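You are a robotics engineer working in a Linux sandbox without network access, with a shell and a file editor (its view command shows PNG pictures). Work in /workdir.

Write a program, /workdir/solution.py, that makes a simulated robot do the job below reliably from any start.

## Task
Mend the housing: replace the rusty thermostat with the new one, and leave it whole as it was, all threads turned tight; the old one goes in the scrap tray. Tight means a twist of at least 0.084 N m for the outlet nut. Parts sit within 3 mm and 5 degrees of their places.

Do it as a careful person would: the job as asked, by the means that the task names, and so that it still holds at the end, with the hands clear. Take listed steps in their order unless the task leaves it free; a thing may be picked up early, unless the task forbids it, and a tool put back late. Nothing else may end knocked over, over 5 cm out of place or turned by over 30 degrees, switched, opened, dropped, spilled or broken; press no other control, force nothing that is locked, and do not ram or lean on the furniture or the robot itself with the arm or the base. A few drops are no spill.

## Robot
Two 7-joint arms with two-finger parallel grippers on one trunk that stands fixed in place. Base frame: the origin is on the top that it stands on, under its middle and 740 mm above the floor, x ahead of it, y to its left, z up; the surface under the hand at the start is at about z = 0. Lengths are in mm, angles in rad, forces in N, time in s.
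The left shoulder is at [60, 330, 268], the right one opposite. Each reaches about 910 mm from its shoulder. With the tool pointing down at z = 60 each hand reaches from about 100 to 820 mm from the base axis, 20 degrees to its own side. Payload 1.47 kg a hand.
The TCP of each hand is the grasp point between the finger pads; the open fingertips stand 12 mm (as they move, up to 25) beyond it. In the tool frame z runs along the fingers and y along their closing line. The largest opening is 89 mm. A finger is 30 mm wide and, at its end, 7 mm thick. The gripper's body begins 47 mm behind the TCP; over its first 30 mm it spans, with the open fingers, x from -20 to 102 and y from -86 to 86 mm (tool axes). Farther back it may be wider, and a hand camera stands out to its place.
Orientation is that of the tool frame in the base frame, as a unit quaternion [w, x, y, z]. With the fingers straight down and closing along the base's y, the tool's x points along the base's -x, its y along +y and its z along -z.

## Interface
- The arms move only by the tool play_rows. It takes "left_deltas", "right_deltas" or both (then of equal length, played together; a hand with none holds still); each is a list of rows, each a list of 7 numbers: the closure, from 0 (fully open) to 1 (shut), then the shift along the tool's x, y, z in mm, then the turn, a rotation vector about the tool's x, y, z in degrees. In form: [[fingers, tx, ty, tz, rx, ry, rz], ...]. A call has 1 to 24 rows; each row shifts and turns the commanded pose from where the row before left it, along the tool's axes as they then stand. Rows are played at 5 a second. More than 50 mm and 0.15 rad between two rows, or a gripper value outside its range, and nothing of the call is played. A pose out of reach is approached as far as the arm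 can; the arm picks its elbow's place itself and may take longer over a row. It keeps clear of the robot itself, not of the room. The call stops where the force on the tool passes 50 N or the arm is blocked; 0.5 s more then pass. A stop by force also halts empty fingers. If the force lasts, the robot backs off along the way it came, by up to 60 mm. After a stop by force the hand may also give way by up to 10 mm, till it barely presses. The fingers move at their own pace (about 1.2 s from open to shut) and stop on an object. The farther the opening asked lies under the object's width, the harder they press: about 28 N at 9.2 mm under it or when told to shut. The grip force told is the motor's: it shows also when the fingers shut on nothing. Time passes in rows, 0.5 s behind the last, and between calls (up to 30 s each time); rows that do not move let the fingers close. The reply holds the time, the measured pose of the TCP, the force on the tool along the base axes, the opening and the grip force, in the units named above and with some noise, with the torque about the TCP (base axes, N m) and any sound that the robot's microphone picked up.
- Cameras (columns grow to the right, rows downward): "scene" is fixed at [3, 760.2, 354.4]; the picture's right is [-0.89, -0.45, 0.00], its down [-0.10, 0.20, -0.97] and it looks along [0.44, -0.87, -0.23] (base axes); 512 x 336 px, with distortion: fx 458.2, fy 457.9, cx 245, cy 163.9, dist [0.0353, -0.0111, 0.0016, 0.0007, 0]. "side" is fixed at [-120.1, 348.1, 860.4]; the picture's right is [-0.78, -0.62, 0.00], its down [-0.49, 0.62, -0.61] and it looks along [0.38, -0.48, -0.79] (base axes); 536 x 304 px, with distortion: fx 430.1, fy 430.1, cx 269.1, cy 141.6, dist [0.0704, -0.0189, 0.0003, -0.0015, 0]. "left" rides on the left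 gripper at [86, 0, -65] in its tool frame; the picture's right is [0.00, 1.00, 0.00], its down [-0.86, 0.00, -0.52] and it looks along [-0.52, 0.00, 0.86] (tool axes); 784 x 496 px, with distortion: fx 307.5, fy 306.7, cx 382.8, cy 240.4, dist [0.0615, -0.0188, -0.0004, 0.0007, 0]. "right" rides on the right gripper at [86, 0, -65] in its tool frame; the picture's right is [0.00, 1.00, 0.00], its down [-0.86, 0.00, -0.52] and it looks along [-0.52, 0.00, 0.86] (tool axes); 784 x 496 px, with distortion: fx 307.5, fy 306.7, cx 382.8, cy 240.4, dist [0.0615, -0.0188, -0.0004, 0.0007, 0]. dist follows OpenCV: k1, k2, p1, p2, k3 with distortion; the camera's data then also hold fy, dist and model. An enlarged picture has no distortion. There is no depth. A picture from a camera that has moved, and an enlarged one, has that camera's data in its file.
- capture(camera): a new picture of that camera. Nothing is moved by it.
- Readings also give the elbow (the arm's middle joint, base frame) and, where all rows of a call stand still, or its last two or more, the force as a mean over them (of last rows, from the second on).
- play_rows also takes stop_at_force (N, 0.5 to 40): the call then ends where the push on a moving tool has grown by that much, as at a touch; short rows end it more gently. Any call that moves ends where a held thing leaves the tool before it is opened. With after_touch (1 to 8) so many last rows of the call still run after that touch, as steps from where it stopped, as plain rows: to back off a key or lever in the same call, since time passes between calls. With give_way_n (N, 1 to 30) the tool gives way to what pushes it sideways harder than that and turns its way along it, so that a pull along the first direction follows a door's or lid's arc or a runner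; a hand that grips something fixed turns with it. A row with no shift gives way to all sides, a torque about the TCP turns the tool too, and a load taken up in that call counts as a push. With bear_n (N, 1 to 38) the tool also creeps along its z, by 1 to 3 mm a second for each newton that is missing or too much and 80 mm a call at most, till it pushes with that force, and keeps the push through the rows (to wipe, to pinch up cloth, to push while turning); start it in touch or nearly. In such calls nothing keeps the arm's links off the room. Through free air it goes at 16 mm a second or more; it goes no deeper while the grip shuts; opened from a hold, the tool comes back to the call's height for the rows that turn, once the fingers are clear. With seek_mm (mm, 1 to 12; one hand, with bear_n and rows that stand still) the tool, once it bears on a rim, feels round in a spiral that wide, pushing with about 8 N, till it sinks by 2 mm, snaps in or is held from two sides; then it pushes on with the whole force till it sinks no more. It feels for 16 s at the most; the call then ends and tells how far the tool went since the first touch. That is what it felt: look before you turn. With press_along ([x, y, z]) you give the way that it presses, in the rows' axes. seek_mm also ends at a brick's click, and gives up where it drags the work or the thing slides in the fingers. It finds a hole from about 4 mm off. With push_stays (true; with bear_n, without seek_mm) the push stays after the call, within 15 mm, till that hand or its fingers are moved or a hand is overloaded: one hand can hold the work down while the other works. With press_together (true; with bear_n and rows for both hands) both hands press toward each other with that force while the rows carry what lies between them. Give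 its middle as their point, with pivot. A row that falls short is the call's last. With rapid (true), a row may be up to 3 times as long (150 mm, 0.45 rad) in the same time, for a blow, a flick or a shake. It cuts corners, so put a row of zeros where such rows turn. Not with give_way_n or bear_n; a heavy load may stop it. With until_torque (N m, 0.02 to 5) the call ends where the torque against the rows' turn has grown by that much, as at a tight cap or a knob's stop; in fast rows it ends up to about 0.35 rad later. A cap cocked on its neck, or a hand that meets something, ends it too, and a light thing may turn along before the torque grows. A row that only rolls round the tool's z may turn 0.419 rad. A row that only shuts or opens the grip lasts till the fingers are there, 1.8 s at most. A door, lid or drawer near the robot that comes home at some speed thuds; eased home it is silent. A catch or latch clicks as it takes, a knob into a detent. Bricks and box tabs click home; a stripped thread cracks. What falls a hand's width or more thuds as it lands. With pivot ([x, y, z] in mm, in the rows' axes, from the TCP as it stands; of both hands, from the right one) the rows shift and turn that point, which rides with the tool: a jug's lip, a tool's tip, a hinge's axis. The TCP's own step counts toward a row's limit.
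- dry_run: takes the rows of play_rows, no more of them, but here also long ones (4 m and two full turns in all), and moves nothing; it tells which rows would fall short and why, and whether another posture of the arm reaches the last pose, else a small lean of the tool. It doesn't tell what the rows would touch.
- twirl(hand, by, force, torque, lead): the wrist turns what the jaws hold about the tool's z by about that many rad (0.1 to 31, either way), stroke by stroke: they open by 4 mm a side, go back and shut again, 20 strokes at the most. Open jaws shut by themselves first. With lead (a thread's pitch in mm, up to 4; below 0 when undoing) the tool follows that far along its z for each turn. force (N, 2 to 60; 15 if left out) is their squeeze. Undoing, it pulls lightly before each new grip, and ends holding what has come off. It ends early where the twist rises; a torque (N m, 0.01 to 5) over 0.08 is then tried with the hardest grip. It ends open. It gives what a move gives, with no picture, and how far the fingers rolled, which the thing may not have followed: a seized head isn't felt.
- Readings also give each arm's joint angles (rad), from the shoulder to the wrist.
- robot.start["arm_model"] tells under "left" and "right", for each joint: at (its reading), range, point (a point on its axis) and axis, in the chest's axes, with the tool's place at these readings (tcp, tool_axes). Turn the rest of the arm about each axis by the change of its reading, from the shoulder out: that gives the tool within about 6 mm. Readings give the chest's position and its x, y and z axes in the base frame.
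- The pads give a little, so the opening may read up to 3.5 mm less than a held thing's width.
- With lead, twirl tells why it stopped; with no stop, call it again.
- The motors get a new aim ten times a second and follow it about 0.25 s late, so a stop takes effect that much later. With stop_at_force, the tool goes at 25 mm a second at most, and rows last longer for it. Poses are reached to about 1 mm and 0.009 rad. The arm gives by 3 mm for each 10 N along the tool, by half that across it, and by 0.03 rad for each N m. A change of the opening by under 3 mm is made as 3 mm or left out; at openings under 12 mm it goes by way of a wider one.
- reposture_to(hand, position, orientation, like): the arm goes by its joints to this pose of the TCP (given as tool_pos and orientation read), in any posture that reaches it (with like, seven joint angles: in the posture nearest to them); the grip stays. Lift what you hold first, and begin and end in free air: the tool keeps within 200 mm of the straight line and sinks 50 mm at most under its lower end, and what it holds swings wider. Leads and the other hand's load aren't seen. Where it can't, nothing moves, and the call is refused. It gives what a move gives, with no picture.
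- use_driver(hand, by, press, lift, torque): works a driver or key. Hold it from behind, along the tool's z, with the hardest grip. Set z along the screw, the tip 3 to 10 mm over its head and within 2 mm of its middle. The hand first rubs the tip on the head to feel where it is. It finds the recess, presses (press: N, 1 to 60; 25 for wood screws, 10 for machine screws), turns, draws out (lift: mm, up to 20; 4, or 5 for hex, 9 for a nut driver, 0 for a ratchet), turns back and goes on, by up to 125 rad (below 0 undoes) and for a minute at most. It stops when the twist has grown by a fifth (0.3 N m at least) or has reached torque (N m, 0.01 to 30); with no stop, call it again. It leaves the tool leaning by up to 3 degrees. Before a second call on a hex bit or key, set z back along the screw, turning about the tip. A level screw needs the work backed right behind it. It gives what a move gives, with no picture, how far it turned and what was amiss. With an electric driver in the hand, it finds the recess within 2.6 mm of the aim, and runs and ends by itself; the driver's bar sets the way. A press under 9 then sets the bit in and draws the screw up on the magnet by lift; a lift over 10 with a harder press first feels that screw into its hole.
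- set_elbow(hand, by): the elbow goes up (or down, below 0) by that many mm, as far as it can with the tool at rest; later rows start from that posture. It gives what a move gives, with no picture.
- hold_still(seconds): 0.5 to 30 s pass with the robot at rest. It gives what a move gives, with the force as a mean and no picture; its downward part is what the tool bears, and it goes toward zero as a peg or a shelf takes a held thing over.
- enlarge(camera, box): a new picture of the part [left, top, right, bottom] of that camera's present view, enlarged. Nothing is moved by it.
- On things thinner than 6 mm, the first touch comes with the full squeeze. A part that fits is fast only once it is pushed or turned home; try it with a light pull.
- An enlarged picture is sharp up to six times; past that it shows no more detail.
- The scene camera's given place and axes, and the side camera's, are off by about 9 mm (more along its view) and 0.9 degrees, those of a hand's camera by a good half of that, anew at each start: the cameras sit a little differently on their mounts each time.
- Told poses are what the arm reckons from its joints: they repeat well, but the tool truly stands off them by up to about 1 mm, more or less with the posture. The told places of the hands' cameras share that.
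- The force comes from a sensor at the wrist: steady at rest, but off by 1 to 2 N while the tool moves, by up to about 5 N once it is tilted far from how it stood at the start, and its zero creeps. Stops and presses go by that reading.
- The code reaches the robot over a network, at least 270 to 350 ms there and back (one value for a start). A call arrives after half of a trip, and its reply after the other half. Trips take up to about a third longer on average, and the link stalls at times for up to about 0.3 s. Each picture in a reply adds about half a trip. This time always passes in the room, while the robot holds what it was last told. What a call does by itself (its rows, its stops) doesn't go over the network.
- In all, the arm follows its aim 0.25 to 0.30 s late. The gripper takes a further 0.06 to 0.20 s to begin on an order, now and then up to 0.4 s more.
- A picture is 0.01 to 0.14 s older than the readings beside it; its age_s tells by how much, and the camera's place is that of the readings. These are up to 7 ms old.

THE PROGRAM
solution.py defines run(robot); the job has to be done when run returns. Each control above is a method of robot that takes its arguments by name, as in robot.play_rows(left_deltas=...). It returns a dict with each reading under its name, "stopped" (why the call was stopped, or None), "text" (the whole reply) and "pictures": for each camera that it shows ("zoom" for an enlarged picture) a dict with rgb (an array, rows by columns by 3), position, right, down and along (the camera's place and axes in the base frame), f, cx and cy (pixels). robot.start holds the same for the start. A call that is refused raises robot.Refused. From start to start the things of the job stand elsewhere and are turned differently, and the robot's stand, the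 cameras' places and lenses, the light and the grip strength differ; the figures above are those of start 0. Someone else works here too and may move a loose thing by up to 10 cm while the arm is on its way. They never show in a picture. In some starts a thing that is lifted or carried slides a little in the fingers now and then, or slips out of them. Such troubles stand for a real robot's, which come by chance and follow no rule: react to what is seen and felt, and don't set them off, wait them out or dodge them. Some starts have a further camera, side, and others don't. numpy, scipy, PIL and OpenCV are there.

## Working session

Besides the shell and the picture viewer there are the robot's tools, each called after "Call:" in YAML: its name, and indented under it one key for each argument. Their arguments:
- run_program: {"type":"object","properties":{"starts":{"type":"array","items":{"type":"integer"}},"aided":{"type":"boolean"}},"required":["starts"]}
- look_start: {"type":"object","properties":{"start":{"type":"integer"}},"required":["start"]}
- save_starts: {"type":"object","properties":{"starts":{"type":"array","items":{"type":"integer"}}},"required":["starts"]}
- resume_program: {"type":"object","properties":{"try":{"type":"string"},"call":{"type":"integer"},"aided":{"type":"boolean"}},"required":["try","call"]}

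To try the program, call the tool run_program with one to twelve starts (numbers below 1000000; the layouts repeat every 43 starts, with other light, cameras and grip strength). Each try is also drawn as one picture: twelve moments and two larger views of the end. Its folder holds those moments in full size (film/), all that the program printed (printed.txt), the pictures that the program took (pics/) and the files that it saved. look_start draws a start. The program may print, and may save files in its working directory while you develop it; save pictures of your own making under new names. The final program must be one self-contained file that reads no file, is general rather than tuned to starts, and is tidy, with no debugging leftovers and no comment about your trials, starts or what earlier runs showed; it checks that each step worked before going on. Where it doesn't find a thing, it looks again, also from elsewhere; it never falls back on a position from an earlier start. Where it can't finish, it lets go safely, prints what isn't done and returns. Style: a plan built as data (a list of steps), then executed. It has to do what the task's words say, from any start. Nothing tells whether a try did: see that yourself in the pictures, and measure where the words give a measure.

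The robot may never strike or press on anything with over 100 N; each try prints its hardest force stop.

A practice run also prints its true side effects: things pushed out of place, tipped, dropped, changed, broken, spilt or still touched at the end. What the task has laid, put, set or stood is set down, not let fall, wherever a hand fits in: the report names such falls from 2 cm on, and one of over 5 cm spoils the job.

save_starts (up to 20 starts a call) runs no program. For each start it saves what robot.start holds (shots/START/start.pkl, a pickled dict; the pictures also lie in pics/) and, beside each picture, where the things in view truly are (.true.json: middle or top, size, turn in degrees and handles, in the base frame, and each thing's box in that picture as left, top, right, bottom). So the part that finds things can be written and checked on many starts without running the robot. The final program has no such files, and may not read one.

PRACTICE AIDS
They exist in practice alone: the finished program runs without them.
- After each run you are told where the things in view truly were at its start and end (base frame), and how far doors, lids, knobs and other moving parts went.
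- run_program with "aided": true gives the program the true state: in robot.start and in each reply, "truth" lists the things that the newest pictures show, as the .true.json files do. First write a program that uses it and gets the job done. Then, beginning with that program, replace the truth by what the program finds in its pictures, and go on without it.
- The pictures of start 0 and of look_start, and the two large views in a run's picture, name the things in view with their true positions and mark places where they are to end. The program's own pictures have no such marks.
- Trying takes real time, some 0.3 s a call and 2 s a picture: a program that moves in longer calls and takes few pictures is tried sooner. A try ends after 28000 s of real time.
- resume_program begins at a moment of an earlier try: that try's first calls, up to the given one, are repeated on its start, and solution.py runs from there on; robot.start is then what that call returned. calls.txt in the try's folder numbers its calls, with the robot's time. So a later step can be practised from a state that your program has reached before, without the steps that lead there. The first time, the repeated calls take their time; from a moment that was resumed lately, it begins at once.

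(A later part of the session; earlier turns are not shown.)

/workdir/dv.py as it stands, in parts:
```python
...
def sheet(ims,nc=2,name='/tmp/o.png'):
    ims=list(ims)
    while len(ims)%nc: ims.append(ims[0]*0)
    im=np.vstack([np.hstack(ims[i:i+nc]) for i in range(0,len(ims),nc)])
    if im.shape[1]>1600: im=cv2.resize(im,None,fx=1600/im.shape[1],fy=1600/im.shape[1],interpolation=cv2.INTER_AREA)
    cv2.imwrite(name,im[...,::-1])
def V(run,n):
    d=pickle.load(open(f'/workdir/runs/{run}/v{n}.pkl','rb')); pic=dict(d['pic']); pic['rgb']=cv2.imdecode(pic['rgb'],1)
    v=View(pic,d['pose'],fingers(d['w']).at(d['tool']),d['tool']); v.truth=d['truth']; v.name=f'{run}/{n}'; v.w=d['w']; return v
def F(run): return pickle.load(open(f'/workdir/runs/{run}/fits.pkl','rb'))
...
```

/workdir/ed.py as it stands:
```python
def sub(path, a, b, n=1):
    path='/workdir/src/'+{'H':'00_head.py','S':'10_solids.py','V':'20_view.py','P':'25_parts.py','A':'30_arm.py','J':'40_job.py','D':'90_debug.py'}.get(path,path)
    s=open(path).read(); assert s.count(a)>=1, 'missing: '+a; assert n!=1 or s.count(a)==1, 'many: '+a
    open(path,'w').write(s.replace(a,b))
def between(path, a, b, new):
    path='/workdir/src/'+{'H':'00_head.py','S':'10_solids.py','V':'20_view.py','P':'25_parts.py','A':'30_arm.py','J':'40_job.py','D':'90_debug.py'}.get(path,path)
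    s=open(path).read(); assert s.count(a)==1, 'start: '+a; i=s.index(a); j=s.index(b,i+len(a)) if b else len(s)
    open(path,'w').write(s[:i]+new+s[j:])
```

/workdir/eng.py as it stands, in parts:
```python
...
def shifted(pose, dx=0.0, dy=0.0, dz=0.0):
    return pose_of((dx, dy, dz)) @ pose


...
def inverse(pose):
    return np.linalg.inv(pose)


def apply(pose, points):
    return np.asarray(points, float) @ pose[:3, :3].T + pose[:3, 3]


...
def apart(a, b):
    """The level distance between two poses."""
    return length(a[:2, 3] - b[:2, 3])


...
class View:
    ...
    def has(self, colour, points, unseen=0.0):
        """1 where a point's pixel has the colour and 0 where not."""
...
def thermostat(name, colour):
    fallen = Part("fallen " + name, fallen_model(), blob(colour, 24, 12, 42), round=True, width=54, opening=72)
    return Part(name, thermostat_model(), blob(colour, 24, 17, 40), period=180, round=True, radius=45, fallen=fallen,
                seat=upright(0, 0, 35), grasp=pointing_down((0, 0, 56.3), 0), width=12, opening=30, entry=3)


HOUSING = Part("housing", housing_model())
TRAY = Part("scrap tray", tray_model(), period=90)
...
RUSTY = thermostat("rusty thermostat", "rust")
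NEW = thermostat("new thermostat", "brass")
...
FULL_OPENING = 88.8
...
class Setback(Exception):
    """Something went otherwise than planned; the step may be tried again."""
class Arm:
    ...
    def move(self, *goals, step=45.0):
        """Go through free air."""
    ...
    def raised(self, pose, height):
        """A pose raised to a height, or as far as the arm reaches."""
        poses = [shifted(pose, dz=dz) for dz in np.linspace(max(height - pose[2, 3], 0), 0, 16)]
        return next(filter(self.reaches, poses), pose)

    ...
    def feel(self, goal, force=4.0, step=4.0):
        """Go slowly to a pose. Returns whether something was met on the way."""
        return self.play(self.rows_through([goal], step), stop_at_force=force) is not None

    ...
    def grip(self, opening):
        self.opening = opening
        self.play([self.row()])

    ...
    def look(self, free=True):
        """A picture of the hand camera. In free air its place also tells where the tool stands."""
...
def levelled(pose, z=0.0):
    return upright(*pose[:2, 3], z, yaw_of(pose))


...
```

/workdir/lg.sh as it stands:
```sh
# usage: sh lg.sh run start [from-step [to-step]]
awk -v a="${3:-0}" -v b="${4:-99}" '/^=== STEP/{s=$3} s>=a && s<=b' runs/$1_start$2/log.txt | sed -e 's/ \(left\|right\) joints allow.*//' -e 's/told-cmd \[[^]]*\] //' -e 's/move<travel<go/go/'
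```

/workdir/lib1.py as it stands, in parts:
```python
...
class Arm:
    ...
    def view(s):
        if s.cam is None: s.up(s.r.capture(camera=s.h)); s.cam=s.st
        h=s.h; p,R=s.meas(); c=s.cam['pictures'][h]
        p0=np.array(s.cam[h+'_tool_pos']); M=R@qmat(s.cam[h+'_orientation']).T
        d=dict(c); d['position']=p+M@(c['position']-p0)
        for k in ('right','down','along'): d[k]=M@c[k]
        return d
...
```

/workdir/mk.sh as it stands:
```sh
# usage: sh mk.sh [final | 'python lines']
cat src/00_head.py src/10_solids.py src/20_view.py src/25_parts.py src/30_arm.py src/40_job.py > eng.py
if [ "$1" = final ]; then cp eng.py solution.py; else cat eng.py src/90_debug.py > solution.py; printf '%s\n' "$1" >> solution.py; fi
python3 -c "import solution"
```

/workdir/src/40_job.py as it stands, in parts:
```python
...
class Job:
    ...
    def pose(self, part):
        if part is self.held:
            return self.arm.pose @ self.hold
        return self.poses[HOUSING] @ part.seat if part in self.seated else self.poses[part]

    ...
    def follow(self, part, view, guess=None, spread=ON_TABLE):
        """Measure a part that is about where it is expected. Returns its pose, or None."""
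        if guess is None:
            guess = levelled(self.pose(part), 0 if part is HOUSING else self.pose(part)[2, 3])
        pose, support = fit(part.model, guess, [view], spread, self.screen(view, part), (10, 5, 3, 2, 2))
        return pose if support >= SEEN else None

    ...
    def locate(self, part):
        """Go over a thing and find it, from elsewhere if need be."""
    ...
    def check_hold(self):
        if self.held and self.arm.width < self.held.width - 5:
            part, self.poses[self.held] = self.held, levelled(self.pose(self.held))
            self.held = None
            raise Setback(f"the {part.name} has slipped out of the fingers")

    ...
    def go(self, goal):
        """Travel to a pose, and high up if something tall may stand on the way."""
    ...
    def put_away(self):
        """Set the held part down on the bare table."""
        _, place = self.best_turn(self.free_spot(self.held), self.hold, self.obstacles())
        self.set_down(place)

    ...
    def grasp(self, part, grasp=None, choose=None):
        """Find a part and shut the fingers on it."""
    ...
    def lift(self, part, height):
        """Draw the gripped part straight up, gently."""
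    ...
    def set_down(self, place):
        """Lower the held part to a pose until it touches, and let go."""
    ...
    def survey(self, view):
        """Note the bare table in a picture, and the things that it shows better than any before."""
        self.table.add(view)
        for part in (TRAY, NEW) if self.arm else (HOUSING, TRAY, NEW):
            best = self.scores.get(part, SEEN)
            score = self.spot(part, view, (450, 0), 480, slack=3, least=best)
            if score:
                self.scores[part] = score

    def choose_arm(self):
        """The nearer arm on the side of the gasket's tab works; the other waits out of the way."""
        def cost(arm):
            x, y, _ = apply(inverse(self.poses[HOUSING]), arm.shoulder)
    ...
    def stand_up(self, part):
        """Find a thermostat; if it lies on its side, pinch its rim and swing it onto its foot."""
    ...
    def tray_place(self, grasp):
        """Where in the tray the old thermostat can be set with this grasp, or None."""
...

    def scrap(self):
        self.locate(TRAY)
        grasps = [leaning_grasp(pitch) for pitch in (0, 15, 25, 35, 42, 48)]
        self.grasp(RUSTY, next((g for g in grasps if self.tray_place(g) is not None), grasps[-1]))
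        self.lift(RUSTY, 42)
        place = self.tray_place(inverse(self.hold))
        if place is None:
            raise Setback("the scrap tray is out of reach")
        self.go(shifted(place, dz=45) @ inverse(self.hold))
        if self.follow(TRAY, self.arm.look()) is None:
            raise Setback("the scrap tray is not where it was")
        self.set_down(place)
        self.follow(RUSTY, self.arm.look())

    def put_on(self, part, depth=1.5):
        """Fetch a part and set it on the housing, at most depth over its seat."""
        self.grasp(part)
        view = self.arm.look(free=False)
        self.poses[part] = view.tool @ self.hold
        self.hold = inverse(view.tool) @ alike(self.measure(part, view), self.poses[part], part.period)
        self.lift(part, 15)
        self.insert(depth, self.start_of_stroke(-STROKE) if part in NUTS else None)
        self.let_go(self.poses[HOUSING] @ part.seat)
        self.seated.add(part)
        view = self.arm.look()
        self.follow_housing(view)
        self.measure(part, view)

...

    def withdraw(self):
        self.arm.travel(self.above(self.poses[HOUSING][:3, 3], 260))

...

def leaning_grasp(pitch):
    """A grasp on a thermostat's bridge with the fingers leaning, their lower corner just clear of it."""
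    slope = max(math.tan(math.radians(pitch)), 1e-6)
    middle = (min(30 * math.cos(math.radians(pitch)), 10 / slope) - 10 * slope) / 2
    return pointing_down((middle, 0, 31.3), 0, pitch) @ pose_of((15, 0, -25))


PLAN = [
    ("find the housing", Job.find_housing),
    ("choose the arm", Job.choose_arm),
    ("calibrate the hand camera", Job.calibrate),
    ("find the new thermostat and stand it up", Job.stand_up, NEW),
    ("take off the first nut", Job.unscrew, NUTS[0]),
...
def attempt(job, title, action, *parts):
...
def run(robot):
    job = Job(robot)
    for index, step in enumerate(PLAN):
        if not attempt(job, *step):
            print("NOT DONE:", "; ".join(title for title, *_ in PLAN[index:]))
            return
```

```bash
cd /workdir && cat > /tmp/t1.py <<'E'
from dv import *
ims=[]
for s,ns in ((1,(125,137,143)),(4,(123,139,145)),(11,(121,133,139)),(45,(118,130,136)),(48,(119,131,137)),(51,(125,137,143)),(52,(123,135,141)),(56,(121,133,139))):
    run=f'019_start{s}'; tray=[x for x in F(run) if x[1]=='scrap tray' and x[0]==ns[1]][-1][2]
    out=[]
    for n in ns:
        v=V(run,n); grid=apply(levelled(tray),[(x,y,24) for x in range(-60,61,4) for y in range(-60,61,4)])
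        out.append(v.has('rust',grid).sum()*16)
    print(s,out)
    if s in (4,11,48,52): ims.append(v.rgb)
sheet(ims)
E
PYTHONPATH=. python3 /tmp/t1.py
```

```text
Traceback (most recent call last):
  File "/tmp/t1.py", line 1, in <module>
    from dv import *
  File "/workdir/dv.py", line 1, in <module>
    from eng import *
  File "/workdir/eng.py", line 11, in <module>
    import cv2
ModuleNotFoundError: No module named 'cv2'
```

View /tmp/o.png

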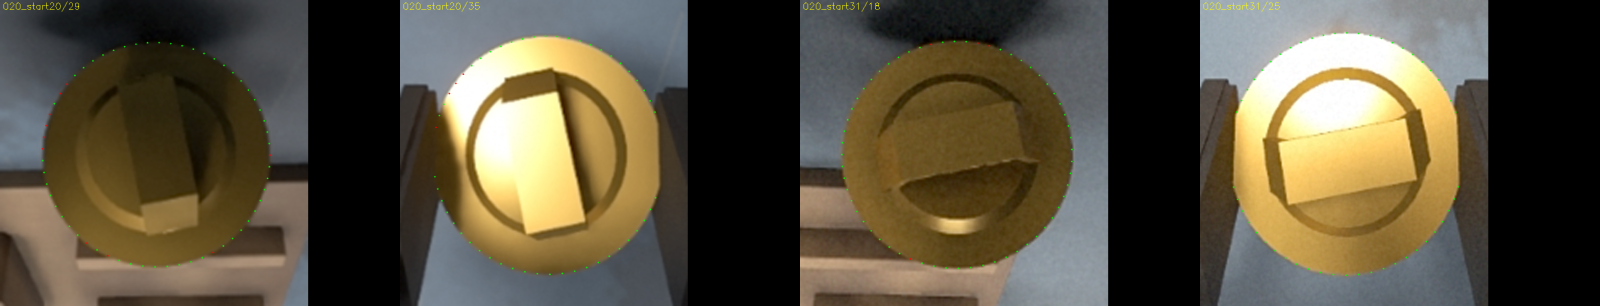

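```bash
cd /workdir && cp /tmp/t1.py t1.py && python3 t1.py
```

```text
Traceback (most recent call last):
  File "/workdir/t1.py", line 4, in <module>
    run=f'019_start{s}'; tray=[x for x in F(run) if x[1]=='scrap tray' and x[0]==ns[1]][-1][2]
                              ~~~~~~~~~~~~~~~~~~~~~~~~~~~~~~~~~~~~~~~~~~~~~~~~~~~~~~~~~^^^^
IndexError: list index out of range
```

View /tmp/o.png

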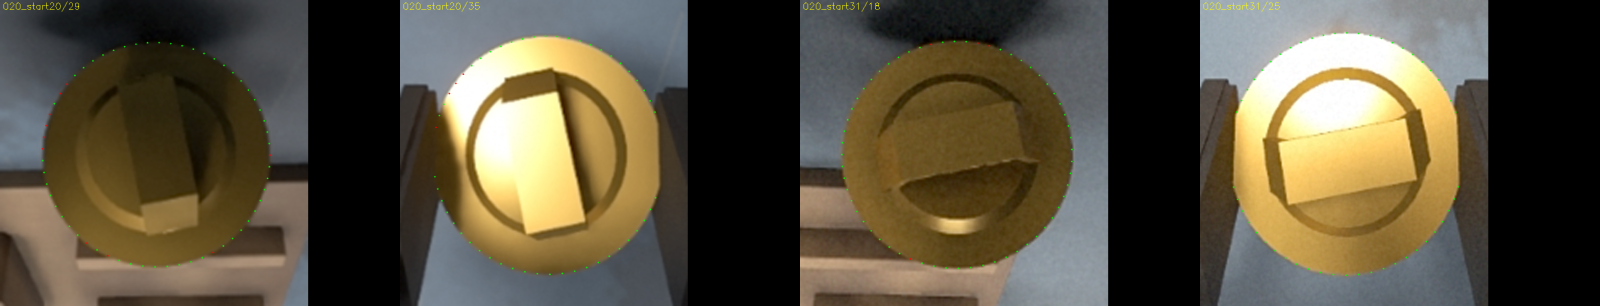

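```bash
cd /workdir && sed -i "s/ and x\[0\]==ns\[1\]//" t1.py && python3 t1.py
```

```text
1 [np.float32(0.0), np.float32(2624.0), np.float32(4000.0)]
4 [np.float32(0.0), np.float32(1744.0), np.float32(3184.0)]
11 [np.float32(432.0), np.float32(2256.0), np.float32(3568.0)]
45 [np.float32(0.0), np.float32(2224.0), np.float32(3584.0)]
48 [np.float32(560.0), np.float32(2544.0), np.float32(3760.0)]
51 [np.float32(288.0), np.float32(2176.0), np.float32(3872.0)]
52 [np.float32(544.0), np.float32(3168.0), np.float32(4128.0)]
56 [np.float32(688.0), np.float32(2016.0), np.float32(4048.0)]
```

View /tmp/o.png

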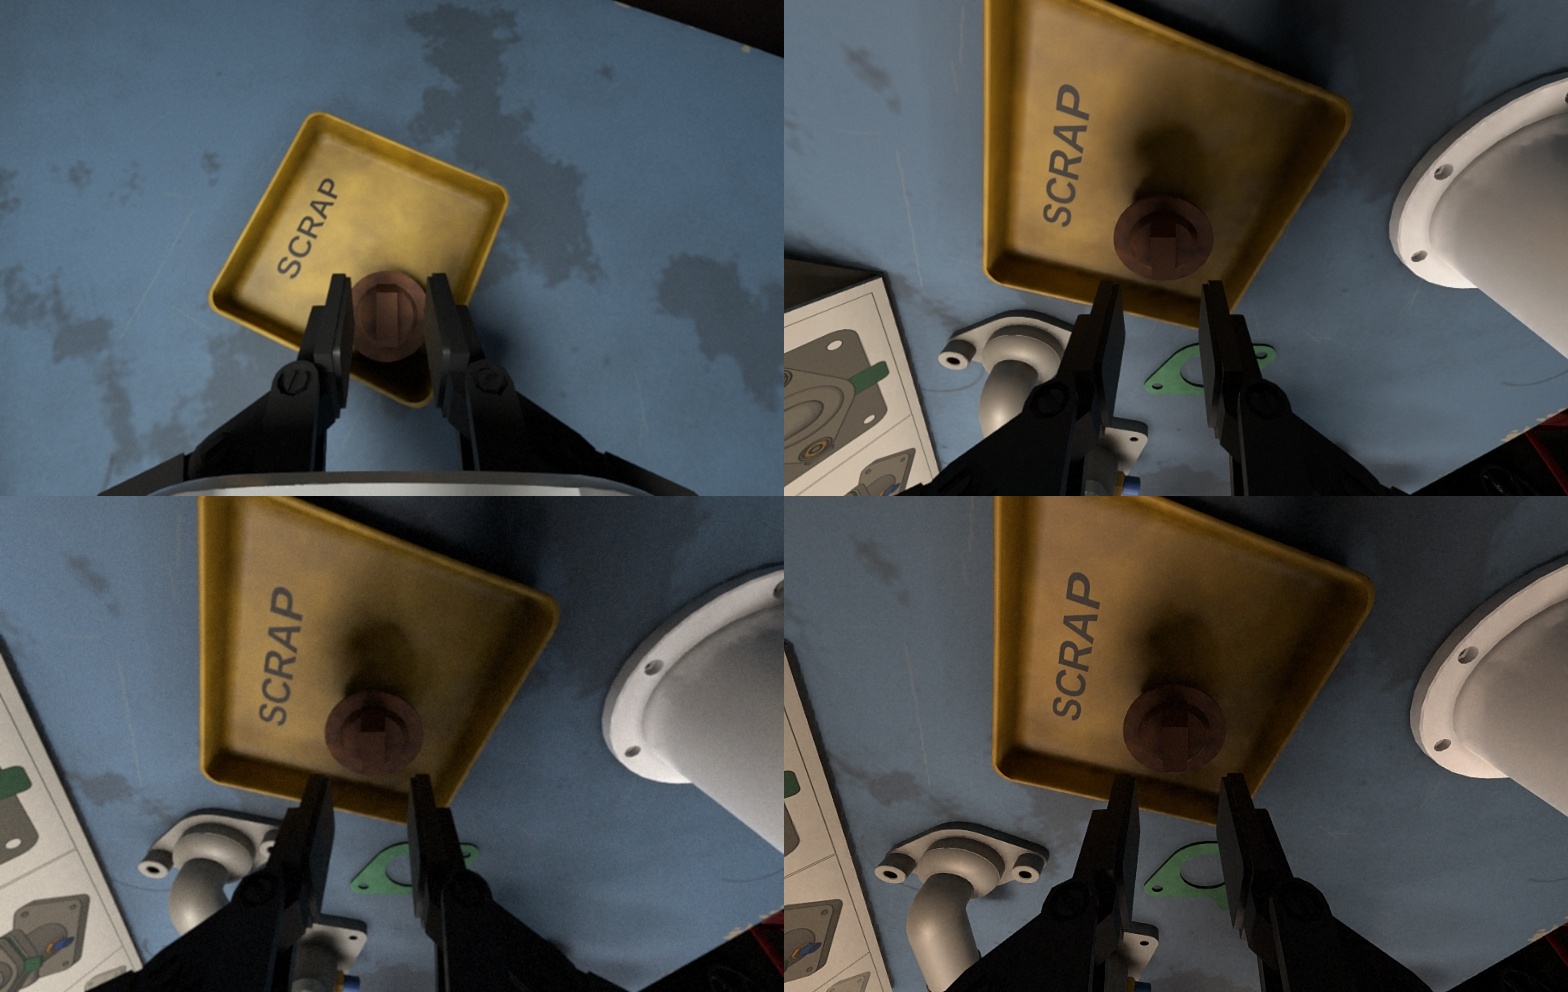

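```bash
cd /workdir && python3 - <<'E'
from ed import *
between('J','    def scrap(self):','    def put_on(','''    def scrapped(self, view):
        """Whether a picture shows a thermostat's worth of rust within the tray."""
        grid = [(x, y, 24) for x in range(-60, 61, 4) for y in range(-60, 61, 4)]
        return RUSTY not in self.seated and view.has("rust", apply(self.poses[TRAY], grid)).mean() > 0.1

    def scrap(self):
        if self.scrapped(self.locate(TRAY)):
            return
        grasps = [leaning_grasp(pitch) for pitch in (0, 15, 25, 35, 42, 48)]
        self.grasp(RUSTY, next((g for g in grasps if self.tray_place(g) is not None), grasps[-1]))
        self.lift(RUSTY, 42)
        place = self.tray_place(inverse(self.hold))
        if place is None:
            raise Setback("the scrap tray is out of reach")
        self.go(shifted(place, dz=45) @ inverse(self.hold))
        if self.follow(TRAY, self.arm.look()) is None:
            raise Setback("the scrap tray is not where it was")
        self.set_down(place)
        if not self.scrapped(self.arm.look()):
            raise Setback("the rusty thermostat is not in the scrap tray")

''')
between('J','    def withdraw(self):','def leaning_grasp','''    def free_hand(self):
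        """Get the hand clear of the work, and set down whatever it holds."""
        arm = self.arm
        if self.held is None:
            arm.grip(max(arm.opening, min(arm.width + 12, FULL_OPENING)))
        if arm.pose[2, 3] < 170:
            arm.feel(arm.raised(arm.pose, min(arm.pose[2, 3] + 60, 180)), 12)
        self.check_hold()
        if self.held:
            self.put_away()

    def withdraw(self):
        if self.arm:
            self.free_hand()
            self.arm.move(self.arm.raised(self.arm.pose, 260))

    def recover(self):
        """After a setback: empty the hand, see where the housing is, and right a fallen thermostat."""
        if self.arm:
            self.free_hand()
            self.locate(HOUSING)
            for part in (NEW, RUSTY):
                if part.fallen in self.poses:
                    self.stand_up(part)


''')
sub('J','''            print("NOT DONE:", "; ".join(title for title, *_ in PLAN[index:]))
''','''            attempt(job, *PLAN[-1])
            print("NOT DONE:", "; ".join(title for title, *_ in PLAN[index:-1] or PLAN[-1:]))
''')
sub('J','''            if score:
                self.scores[part] = score
''','''            if score:
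                self.scores[part] = score
        if NEW in self.poses and TRAY in self.poses and apart(self.poses[NEW], self.poses[TRAY]) < 90:
            del self.poses[NEW], self.scores[NEW]
            self.poses.pop(NEW.fallen, None)
''')
E
sed -n '/def set_down/,/def let_go/p' src/40_job.py; sh mk.sh ''
```

```text
    def set_down(self, place):
        """Lower the held part to a pose until it touches, and let go."""
        arm, part = self.arm, self.held
        self.go(shifted(place, dz=45) @ inverse(self.hold))
        self.follow_hold(arm.look())
        tool = place @ inverse(self.hold)
        arm.move(shifted(tool, dz=42))
        touched = arm.feel(shifted(tool, dz=14), 4) or arm.feel(shifted(tool, dz=-4), 3.5, step=2)
        self.check_hold()
        if touched and arm.pose[2, 3] > max(tool[2, 3], FINGERTIP) + 5:
            self.table.bare &= self.table.distance(place[:3, 3]) > 50
            raise Setback(f"something is in the way of the {part.name}")
        self.let_go(place)

    def let_go(self, place):
```

Call:
run_program:
  starts: [7,22,27,29,32,14,16,17,28,20,31,48]
  aided: true

```text
start 7: the program ran to its end; ended at 1020 s after 467 calls; force stops 0; side effects: none; picture: runs/021_start7/film.png
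truly, at the start (base frame, mm): new thermostat middle [231.0, 227.0, 21.0], turned -70.0 degrees; outlet gasket middle [550.0, 18.0, 64.0], turned 0.0 degrees; water outlet middle [550.0, 46.0, 102.0], turned 0.0 degrees; outlet nut middle [501.0, 30.0, 90.0], turned 0.0 degrees; outlet nut middle [599.0, 30.0, 90.0], turned 0.0 degrees; scrap tray top [870.0, 60.0, 4.0], turned 0.0 degrees; thermostat leaflet middle [660.0, 253.0, 133.0], turned 1.0 degrees; thermostat housing middle [550.0, 26.0, 49.0], turned 0.0 degrees; spares board middle [260.0, 40.0, 17.0], turned 0.0 degrees
truly, at the end (base frame, mm): new thermostat middle [549.0, 29.0, 56.0], turned 179.0 degrees; outlet gasket middle [549.0, 18.0, 64.0], turned -2.0 degrees; water outlet middle [549.0, 45.0, 101.0], turned -2.0 degrees; outlet nut middle [499.0, 31.0, 90.0], turned -141.0 degrees; outlet nut middle [597.0, 28.0, 90.0], turned -149.0 degrees; rusty thermostat middle [838.0, 23.0, 25.0], turned 24.0 degrees; scrap tray top [870.0, 60.0, 4.0], turned 0.0 degrees; thermostat housing middle [548.0, 26.0, 49.0], turned -2.0 degrees; thermostat leaflet middle [660.0, 253.0, 133.0], turned 1.0 degrees; spares board middle [260.0, 40.0, 17.0], turned 0.0 degrees; scrap tray middle [870.0, 60.0, 15.0], turned 0.0 degrees
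setback (seat the new thermostat): the new thermostat has slipped out of the fingers
setback (seat the new thermostat): the new thermostat lies on its side
setback (seat the new thermostat): the fallen new thermostat has slipped out of the fingers
SLIDE outlet [ 0.07 -2.79 -0.68] [-3.93 -0.18 -0.41]
END 1019.9 467 pics 92 cpu 45.54284392

start 22: the program ran to its end; ended at 1644 s after 919 calls; force stops 0; side effects: none; picture: runs/021_start22/film.png
truly, at the start (base frame, mm): new thermostat middle [248.0, 257.0, 21.0], turned -79.0 degrees; outlet gasket middle [550.0, 18.0, 64.0], turned 0.0 degrees; water outlet middle [550.0, 46.0, 102.0], turned 0.0 degrees; outlet nut middle [501.0, 30.0, 90.0], turned 0.0 degrees; outlet nut middle [599.0, 30.0, 90.0], turned 0.0 degrees; scrap tray top [870.0, 60.0, 4.0], turned 0.0 degrees; thermostat leaflet middle [521.0, 279.0, 133.0], turned -8.0 degrees; spares board middle [260.0, 40.0, 17.0], turned 0.0 degrees; thermostat housing middle [550.0, 26.0, 49.0], turned 0.0 degrees
truly, at the end (base frame, mm): new thermostat middle [549.0, 32.0, 56.0], turned 176.0 degrees; outlet gasket middle [548.0, 20.0, 63.0], turned -5.0 degrees; water outlet middle [551.0, 47.0, 101.0], turned -5.0 degrees; outlet nut middle [500.0, 35.0, 90.0], turned -162.0 degrees; outlet nut middle [598.0, 28.0, 90.0], turned -154.0 degrees; rusty thermostat middle [837.0, 25.0, 25.0], turned 25.0 degrees; scrap tray top [870.0, 60.0, 4.0], turned 0.0 degrees; thermostat housing middle [549.0, 28.0, 49.0], turned -4.0 degrees; thermostat leaflet middle [525.0, 281.0, 133.0], turned -8.0 degrees; spares board middle [260.0, 40.0, 17.0], turned 0.0 degrees; scrap tray middle [870.0, 60.0, 15.0], turned 0.0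 degrees
setback (seat the new thermostat): the fingers met something on the way to the new thermostat
setback (seat the new thermostat): the new thermostat is not where it was
setback (screw on the first nut): the first nut does not get tight
setback (screw on the second nut): the second nut does not get tight
END 1643.6 919 pics 97 cpu 48.746956611

start 27: the program ran to its end; ended at 850 s after 378 calls; force stops 0; side effects: none; picture: runs/021_start27/film.png
truly, at the start (base frame, mm): new thermostat middle [270.0, 205.0, 21.0], turned -133.0 degrees; outlet gasket middle [450.0, 18.0, 64.0], turned 0.0 degrees; water outlet middle [450.0, 46.0, 102.0], turned 0.0 degrees; outlet nut middle [401.0, 30.0, 90.0], turned 0.0 degrees; outlet nut middle [499.0, 30.0, 90.0], turned 0.0 degrees; scrap tray top [770.0, 60.0, 4.0], turned 0.0 degrees; thermostat leaflet middle [564.0, 272.0, 133.0], turned -7.0 degrees; thermostat housing middle [450.0, 26.0, 49.0], turned 0.0 degrees; spares board middle [160.0, 40.0, 17.0], turned 0.0 degrees
truly, at the end (base frame, mm): new thermostat middle [450.0, 30.0, 56.0], turned 179.0 degrees; outlet gasket middle [451.0, 17.0, 64.0], turned -1.0 degrees; water outlet middle [451.0, 46.0, 101.0], turned -1.0 degrees; outlet nut middle [401.0, 30.0, 90.0], turned -146.0 degrees; outlet nut middle [499.0, 29.0, 90.0], turned -144.0 degrees; rusty thermostat middle [735.0, 25.0, 25.0], turned 28.0 degrees; scrap tray top [770.0, 60.0, 4.0], turned 0.0 degrees; thermostat housing middle [450.0, 25.0, 49.0], turned 0.0 degrees; thermostat leaflet middle [564.0, 272.0, 133.0], turned -7.0 degrees; spares board middle [160.0, 40.0, 17.0], turned 0.0 degrees; scrap tray middle [770.0, 60.0, 15.0],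 turned 0.0 degrees
setback (seat the new thermostat): the new thermostat is not where it was
END 849.4 378 pics 76 cpu 33.798895035

start 29: the program ran to its end; ended at 907 s after 420 calls; force stops 0; side effects: none; picture: runs/021_start29/film.png
truly, at the start (base frame, mm): new thermostat middle [391.0, 212.0, 21.0], turned 77.0 degrees; outlet gasket middle [218.0, 50.0, 64.0], turned -90.0 degrees; water outlet middle [246.0, 50.0, 102.0], turned -90.0 degrees; outlet nut middle [230.0, 99.0, 90.0], turned -90.0 degrees; outlet nut middle [230.0, 1.0, 90.0], turned -90.0 degrees; scrap tray top [260.0, -270.0, 4.0], turned -90.0 degrees; thermostat leaflet middle [539.0, 2.0, 133.0], turned -91.0 degrees; thermostat housing middle [226.0, 50.0, 49.0], turned -90.0 degrees; scrap tray middle [260.0, -270.0, 15.0], turned -90.0 degrees; spares board middle [240.0, 340.0, 17.0], turned -90.0 degrees
truly, at the end (base frame, mm): new thermostat middle [226.0, 50.0, 56.0], turned 86.0 degrees; outlet gasket middle [214.0, 51.0, 64.0], turned -93.0 degrees; water outlet middle [241.0, 49.0, 101.0], turned -94.0 degrees; outlet nut middle [228.0, 99.0, 90.0], turned 114.0 degrees; outlet nut middle [223.0, 1.0, 90.0], turned -62.0 degrees; rusty thermostat middle [245.0, -255.0, 25.0], turned -72.0 degrees; scrap tray top [260.0, -270.0, 4.0], turned -90.0 degrees; thermostat housing middle [222.0, 51.0, 49.0], turned -93.0 degrees; spares board middle [240.0, 340.0, 17.0], turned -90.0 degrees; thermostat leaflet middle [539.0, 2.0, 133.0], turned -91.0 degrees; scrap tray middle [260.0, -270.0, 15.0], turned -90.0 degrees
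SLIDE gasket [ 0.04  0.94 -1.85] [-2.41  0.05 -0.04]
SLIDE gasket [-0.02  0.32 -2.63] [-2.63 -0.05 -0.1 ]
SLIDE outlet [ -0.03  -2.92 -15.19] [ 0.16 -0.15  0.12]
END 907.3 420 pics 76 cpu 31.858893222

start 32: the program ran to its end; ended at 934 s after 426 calls; force stops 0; side effects: none; picture: runs/021_start32/film.png
truly, at the start (base frame, mm): new thermostat middle [249.0, 254.0, 21.0], turned 162.0 degrees; outlet gasket middle [550.0, 18.0, 64.0], turned 0.0 degrees; water outlet middle [550.0, 46.0, 102.0], turned 0.0 degrees; outlet nut middle [501.0, 30.0, 90.0], turned 0.0 degrees; outlet nut middle [599.0, 30.0, 90.0], turned 0.0 degrees; scrap tray top [870.0, 60.0, 4.0], turned 0.0 degrees; spares board middle [260.0, 40.0, 17.0], turned 0.0 degrees; thermostat leaflet middle [591.0, 277.0, 133.0], turned 6.0 degrees; thermostat housing middle [550.0, 26.0, 49.0], turned 0.0 degrees
truly, at the end (base frame, mm): new thermostat middle [550.0, 28.0, 56.0], turned 178.0 degrees; outlet gasket middle [550.0, 15.0, 64.0], turned -1.0 degrees; water outlet middle [550.0, 43.0, 101.0], turned -1.0 degrees; outlet nut middle [501.0, 29.0, 90.0], turned -149.0 degrees; outlet nut middle [599.0, 27.0, 90.0], turned -147.0 degrees; rusty thermostat middle [840.0, 26.0, 25.0], turned 26.0 degrees; scrap tray top [870.0, 60.0, 4.0], turned 0.0 degrees; thermostat housing middle [550.0, 24.0, 49.0], turned -1.0 degrees; thermostat leaflet middle [591.0, 277.0, 133.0], turned 6.0 degrees; spares board middle [260.0, 40.0, 17.0], turned 0.0 degrees; scrap tray middle [870.0, 60.0, 15.0], turned 0.0 degrees
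setback (screw on the second nut): the second nut is not where it was
END 933.9 426 pics 84 cpu 34.869372248

start 14: the program ran to its end; ended at 925 s after 416 calls; force stops 0; side effects: none; picture: runs/021_start14/film.png
truly, at the start (base frame, mm): new thermostat middle [358.0, 128.0, 21.0], turned 87.0 degrees; outlet gasket middle [218.0, 50.0, 64.0], turned -90.0 degrees; water outlet middle [246.0, 50.0, 102.0], turned -90.0 degrees; outlet nut middle [230.0, 99.0, 90.0], turned -90.0 degrees; outlet nut middle [230.0, 1.0, 90.0], turned -90.0 degrees; scrap tray top [260.0, -270.0, 4.0], turned -90.0 degrees; thermostat leaflet middle [531.0, 143.0, 133.0], turned -86.0 degrees; scrap tray middle [260.0, -270.0, 15.0], turned -90.0 degrees; spares board middle [240.0, 340.0, 17.0], turned -90.0 degrees; thermostat housing middle [226.0, 50.0, 49.0], turned -90.0 degrees
truly, at the end (base frame, mm): new thermostat middle [230.0, 51.0, 56.0], turned 88.0 degrees; outlet gasket middle [218.0, 51.0, 64.0], turned -93.0 degrees; water outlet middle [245.0, 51.0, 101.0], turned -92.0 degrees; outlet nut middle [231.0, 100.0, 90.0], turned 118.0 degrees; outlet nut middle [227.0, 2.0, 90.0], turned 123.0 degrees; rusty thermostat middle [244.0, -255.0, 25.0], turned -73.0 degrees; scrap tray top [260.0, -270.0, 4.0], turned -90.0 degrees; thermostat housing middle [225.0, 52.0, 49.0], turned -92.0 degrees; thermostat leaflet middle [531.0, 143.0, 133.0], turned -86.0 degrees; spares board middle [240.0, 340.0, 17.0], turned -90.0 degrees; scrap tray middle [260.0, -270.0, 15.0], turned -90.0 degrees
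setback (put the gasket back): the gasket is not where it was
END 924.7 416 pics 83 cpu 34.926256594

start 16: the program ran to its end; ended at 1060 s after 487 calls; force stops 0; side effects: none; picture: runs/021_start16/film.png
truly, at the start (base frame, mm): new thermostat middle [523.0, -101.0, 21.0], turned 18.0 degrees; outlet gasket middle [550.0, 18.0, 64.0], turned 0.0 degrees; water outlet middle [550.0, 46.0, 102.0], turned 0.0 degrees; outlet nut middle [501.0, 30.0, 90.0], turned 0.0 degrees; outlet nut middle [599.0, 30.0, 90.0], turned 0.0 degrees; scrap tray top [870.0, 60.0, 4.0], turned 0.0 degrees; thermostat leaflet middle [459.0, 297.0, 133.0], turned -17.0 degrees; thermostat housing middle [550.0, 26.0, 49.0], turned 0.0 degrees; spares board middle [260.0, 40.0, 17.0], turned 0.0 degrees
truly, at the end (base frame, mm): new thermostat middle [551.0, 28.0, 56.0], turned -1.0 degrees; outlet gasket middle [552.0, 16.0, 64.0], turned -1.0 degrees; water outlet middle [551.0, 43.0, 101.0], turned -1.0 degrees; outlet nut middle [502.0, 29.0, 90.0], turned -27.0 degrees; outlet nut middle [600.0, 27.0, 90.0], turned -29.0 degrees; rusty thermostat middle [840.0, 27.0, 25.0], turned 25.0 degrees; scrap tray top [870.0, 60.0, 4.0], turned 0.0 degrees; thermostat housing middle [551.0, 24.0, 49.0], turned -1.0 degrees; thermostat leaflet middle [459.0, 297.0, 133.0], turned -17.0 degrees; spares board middle [260.0, 40.0, 17.0], turned 0.0 degrees; scrap tray middle [870.0, 60.0, 15.0], turned 0.0 degrees
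setback (screw on the second nut): the housing is not where it was
setback (screw on the second nut): the second nut is not where it was
setback (screw on the second nut): the second nut is not where it was
setback (screw on the second nut): the second nut is not where it was
END 1060.3 487 pics 100 cpu 42.37200065

start 17: the program ran to its end; ended at 923 s after 431 calls; force stops 0; side effects: none; picture: runs/021_start17/film.png
truly, at the start (base frame, mm): new thermostat middle [330.0, -67.0, 21.0], turned -162.0 degrees; outlet gasket middle [450.0, 18.0, 64.0], turned 0.0 degrees; water outlet middle [450.0, 46.0, 102.0], turned 0.0 degrees; outlet nut middle [401.0, 30.0, 90.0], turned 0.0 degrees; outlet nut middle [499.0, 30.0, 90.0], turned 0.0 degrees; scrap tray top [770.0, 60.0, 4.0], turned 0.0 degrees; thermostat leaflet middle [547.0, 298.0, 133.0], turned -9.0 degrees; thermostat housing middle [450.0, 26.0, 49.0], turned 0.0 degrees; spares board middle [160.0, 40.0, 17.0], turned 0.0 degrees
truly, at the end (base frame, mm): new thermostat middle [449.0, 28.0, 56.0], turned 178.0 degrees; outlet gasket middle [448.0, 16.0, 64.0], turned -2.0 degrees; water outlet middle [449.0, 43.0, 101.0], turned -2.0 degrees; outlet nut middle [399.0, 30.0, 90.0], turned -28.0 degrees; outlet nut middle [497.0, 27.0, 90.0], turned -147.0 degrees; rusty thermostat middle [736.0, 27.0, 25.0], turned 28.0 degrees; scrap tray top [770.0, 60.0, 4.0], turned 0.0 degrees; thermostat housing middle [448.0, 24.0, 49.0], turned -2.0 degrees; spares board middle [160.0, 40.0, 17.0], turned 0.0 degrees; thermostat leaflet middle [547.0, 298.0, 133.0], turned -9.0 degrees
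SLIDE outlet [-0.08 -2.26 -0.59] [-3.03  0.04  0.05]
setback (screw on the second nut): the housing is not where it was
END 923.1 431 pics 88 cpu 36.846420117

start 28: the program ran to its end; ended at 1072 s after 496 calls; force stops 0; side effects: none; picture: runs/021_start28/film.png
truly, at the start (base frame, mm): new thermostat middle [352.0, 76.0, 21.0], turned -123.0 degrees; outlet gasket middle [218.0, 50.0, 64.0], turned -90.0 degrees; water outlet middle [246.0, 50.0, 102.0], turned -90.0 degrees; outlet nut middle [230.0, 99.0, 90.0], turned -90.0 degrees; outlet nut middle [230.0, 1.0, 90.0], turned -90.0 degrees; scrap tray top [260.0, -270.0, 4.0], turned -90.0 degrees; thermostat leaflet middle [517.0, 104.0, 133.0], turned -91.0 degrees; scrap tray middle [260.0, -270.0, 15.0], turned -90.0 degrees; spares board middle [240.0, 340.0, 17.0], turned -90.0 degrees; thermostat housing middle [226.0, 50.0, 49.0], turned -90.0 degrees
truly, at the end (base frame, mm): new thermostat middle [228.0, 47.0, 56.0], turned -92.0 degrees; outlet gasket middle [216.0, 48.0, 63.0], turned -93.0 degrees; water outlet middle [244.0, 46.0, 101.0], turned -92.0 degrees; outlet nut middle [231.0, 96.0, 90.0], turned 117.0 degrees; outlet nut middle [227.0, -2.0, 90.0], turned 177.0 degrees; rusty thermostat middle [241.0, -256.0, 25.0], turned -72.0 degrees; scrap tray top [260.0, -270.0, 4.0], turned -90.0 degrees; thermostat housing middle [225.0, 47.0, 49.0], turned -92.0 degrees; thermostat leaflet middle [517.0, 104.0, 133.0], turned -91.0 degrees; spares board middle [240.0, 340.0, 17.0], turned -90.0 degrees; scrap tray middle [260.0, -270.0, 15.0], turned -90.0 degrees
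setback (screw on the first nut): the fingers have not got the first nut
END 1071.6 496 pics 81 cpu 35.152239083

start 20: the program ran to its end; ended at 1473 s after 809 calls; force stops 0; side effects: none; picture: runs/021_start20/film.png
truly, at the start (base frame, mm): new thermostat middle [461.0, -125.0, 22.0], turned 21.0 degrees; outlet gasket middle [550.0, 18.0, 64.0], turned 0.0 degrees; water outlet middle [550.0, 46.0, 102.0], turned 0.0 degrees; outlet nut middle [501.0, 30.0, 90.0], turned 0.0 degrees; outlet nut middle [599.0, 30.0, 90.0], turned 0.0 degrees; scrap tray top [870.0, 60.0, 4.0], turned 0.0 degrees; spares board middle [365.0, -90.0, 17.0], turned -1.0 degrees; thermostat leaflet middle [660.0, 304.0, 133.0], turned 10.0 degrees; thermostat housing middle [550.0, 26.0, 49.0], turned 0.0 degrees
truly, at the end (base frame, mm): new thermostat middle [551.0, 28.0, 56.0], turned -2.0 degrees; outlet gasket middle [550.0, 16.0, 63.0], turned -2.0 degrees; water outlet middle [551.0, 43.0, 101.0], turned -2.0 degrees; outlet nut middle [502.0, 30.0, 90.0], turned 28.0 degrees; outlet nut middle [600.0, 27.0, 90.0], turned -154.0 degrees; rusty thermostat middle [839.0, 23.0, 25.0], turned 25.0 degrees; scrap tray top [870.0, 60.0, 4.0], turned 0.0 degrees; thermostat housing middle [551.0, 24.0, 49.0], turned -2.0 degrees; spares board middle [365.0, -90.0, 17.0], turned -1.0 degrees; thermostat leaflet middle [660.0, 304.0, 133.0], turned 10.0 degrees; scrap tray middle [870.0, 60.0, 15.0], turned 0.0 degrees
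setback (screw on the first nut): the first nut does not get tight
setback (screw on the second nut): the second nut does not get tight
END 1473.1 809 pics 90 cpu 42.726760651

start 31: the program ran to its end; ended at 1473 s after 816 calls; force stops 0; side effects: none; picture: runs/021_start31/film.png
truly, at the start (base frame, mm): new thermostat middle [263.0, 97.0, 22.0], turned -63.0 degrees; outlet gasket middle [450.0, 18.0, 64.0], turned 0.0 degrees; water outlet middle [450.0, 46.0, 102.0], turned 0.0 degrees; outlet nut middle [401.0, 30.0, 90.0], turned 0.0 degrees; outlet nut middle [499.0, 30.0, 90.0], turned 0.0 degrees; scrap tray top [770.0, 60.0, 4.0], turned 0.0 degrees; thermostat leaflet middle [485.0, 303.0, 133.0], turned -8.0 degrees; thermostat housing middle [450.0, 26.0, 49.0], turned 0.0 degrees; spares board middle [149.0, 121.0, 17.0], turned 17.0 degrees
truly, at the end (base frame, mm): new thermostat middle [449.0, 23.0, 56.0], turned -19.0 degrees; outlet gasket middle [445.0, 12.0, 63.0], turned -19.0 degrees; water outlet middle [454.0, 37.0, 101.0], turned -19.0 degrees; outlet nut middle [402.0, 38.0, 90.0], turned -118.0 degrees; outlet nut middle [495.0, 7.0, 90.0], turned -177.0 degrees; rusty thermostat middle [739.0, 24.0, 25.0], turned 29.0 degrees; scrap tray top [770.0, 60.0, 4.0], turned 0.0 degrees; thermostat housing middle [447.0, 19.0, 49.0], turned -18.0 degrees; thermostat leaflet middle [485.0, 303.0, 133.0], turned -8.0 degrees; spares board middle [149.0, 121.0, 17.0], turned 17.0 degrees; scrap tray middle [770.0, 60.0, 15.0], turned 0.0 degrees
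setback (screw on the first nut): the first nut does not get tight
setback (screw on the second nut): the second nut does not get tight
END 1472.7 816 pics 84 cpu 43.120392028

start 48: the program ran to its end; ended at 950 s after 411 calls; force stops 0; side effects: none; picture: runs/021_start48/film.png
truly, at the start (base frame, mm): new thermostat middle [197.0, 202.0, 21.0], turned -133.0 degrees; outlet gasket middle [218.0, 50.0, 64.0], turned -90.0 degrees; water outlet middle [246.0, 50.0, 102.0], turned -90.0 degrees; outlet nut middle [230.0, 99.0, 90.0], turned -90.0 degrees; outlet nut middle [230.0, 1.0, 90.0], turned -90.0 degrees; scrap tray top [260.0, -270.0, 4.0], turned -90.0 degrees; thermostat leaflet middle [516.0, -18.0, 133.0], turned -83.0 degrees; thermostat housing middle [226.0, 50.0, 49.0], turned -90.0 degrees; scrap tray middle [260.0, -270.0, 15.0], turned -90.0 degrees; spares board middle [240.0, 340.0, 17.0], turned -90.0 degrees
truly, at the end (base frame, mm): new thermostat middle [228.0, 49.0, 56.0], turned 85.0 degrees; outlet gasket middle [215.0, 50.0, 64.0], turned -94.0 degrees; water outlet middle [244.0, 48.0, 101.0], turned -94.0 degrees; outlet nut middle [231.0, 98.0, 90.0], turned 116.0 degrees; outlet nut middle [224.0, 1.0, 90.0], turned 163.0 degrees; rusty thermostat middle [244.0, -256.0, 25.0], turned -72.0 degrees; scrap tray top [260.0, -270.0, 4.0], turned -90.0 degrees; thermostat housing middle [223.0, 50.0, 49.0], turned -94.0 degrees; spares board middle [240.0, 340.0, 17.0], turned -90.0 degrees; thermostat leaflet middle [516.0, -18.0, 133.0], turned -83.0 degrees; scrap tray middle [260.0, -270.0, 15.0], turned -90.0 degrees
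setback (screw on the second nut): the second nut is not where it was
END 949.5 411 pics 85 cpu 35.496584155
```

```bash
cd /workdir && for s in 7 22 27 29 32 14 16 17 28 20 31 48; do echo "== $s"; grep -E "twists|STEP 1[2-5]" runs/021_start$s/log.txt | sed -e 's/=== STEP \([0-9]*\).*/S\1/' -e 's/twists//' | tr -s ' ' | cut -c1-130 | head -9; done
```

```text
== 7
S12
 [0.04 0.06 0.05 0.1 0.12 0.12 0.11 0.11 0.11]
S13
 [0.05 0.06 0.08 0.08 0.12 0.12 0.13 0.09 0.12]
S14
 [0.07 0.14 0.1 0.1 0.1 ]
S15
== 22
S12
 [0.05 0.07 0.09 0.08 0.09 0.09 0.07]
 [0.07 0.07 0.07 0.07]
 [0.06 0.04]
 [0.09 0.09 0.08 0.07]
 [0.09 0.08 0.07]
 [0.1 0.09 0.09]
 [0.1 0.08 0.07]
 [0.1 0.09 0.09 0.09]
== 27
S12
 [0.08 0.08 0.09 0.13 0.14]
S13
 [0.05 0.07 0.09 0.09 0.13 0.11 0.11 0.11 0.1 ]
S14
 [0.15 0.14]
S15
== 29
S12
 [0.06 0.03 0.07 0.11 0.13 0.09 0.09 0.07 0.08]
S13
 [0. 0.05 0.08 0.06 0.12 0.1 0.08 0.07 0.06]
S14
 [0.08 0.12 0.11 0.09 0.09 0.08]
S15
== 32
S12
 [0.04 0.06 0.08 0.08 0.11 0.12 0.12 0.12 0.13]
S13
 [0.05 0.07 0.08 0.08 0.09 0.12 0.11 0.1 0.11 0.1 ]
S14
 [0.12 0.11 0.11 0.1 ]
S15
== 14
S12
 [0.05 0.05 0.08 0.09 0.09 0.16 0.14]
S13
 [0.04 0.05 0.07 0.11 0.1 0.16 0.14]
S14
 [0.16 0.11 0.15 0.13]
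S15
== 16
S12
 [0.06 0.09 0.09 0.12 0.13 0.11 0.11 0.11 0.1 ]
S13
 [0.04 0.07 0.08 0.09 0.1 0.09 0.1 0.09 0.08]
 [0.09 0.09]
 [0.13 0.12 0.11 0.11]
S14
 [0.14 0.13]
S15
== 17
S12
 [0.06 0.07 0.1 0.11 0.15 0.14]
S13
 [0.05 0.07 0.11 0.11 0.14 0.12 0.11 0.12 0.1 ]
S14
 [0.09 0.13 0.11 0.11 0.1 0.11]
S15
== 28
S12
 [0.02 0.01 0.04 0.05 0.1 0.11 0.1 0.07 0.08]
S13
 [0.03 0.06 0.05 0.09 0.11 0.09 0.11 0.08 0.06]
 [0.06 0.07]
 [0.04 0.01]
 [0.14 0.1 0.14 0.05]
S14
 [0.1 0.09 0.08 0.1 0.07]
== 20
S12
 [0.03 0.06 0.07 0.07 0.07 0.07 0.06]
 [0.06 0.06]
 [0.08 0.06 0.07 0.07]
 [0.09 0.08 0.08 0.07]
 [0.09 0.08 0.07]
 [0.09 0.09 0.08]
 [0.04 0.03]
 [0.09 0.09 0.08 0.07]
== 31
S12
 [-0.01 -0.01 0. 0.03 0.08 0.09 0.08 0.05 0.06 0.05]
 [0.05 0.05]
 [ 0.03 -0.01]
 [0.05 0.1 0.08 0.07 0.08 0.03]
 [0.03 0.01]
 [0.08 0.09 0.11 0.09 0.09]
 [0.04 0.03]
 [0.11 0.08 0.07 0.06 0.06]
== 48
S12
 [0.05 0.05 0.06 0.05 0.08 0.12 0.14 0.14]
S13
 [0.04 0.07 0.07 0.1 0.11 0.13 0.14]
S14
 [0.13 0.15]
S15
```

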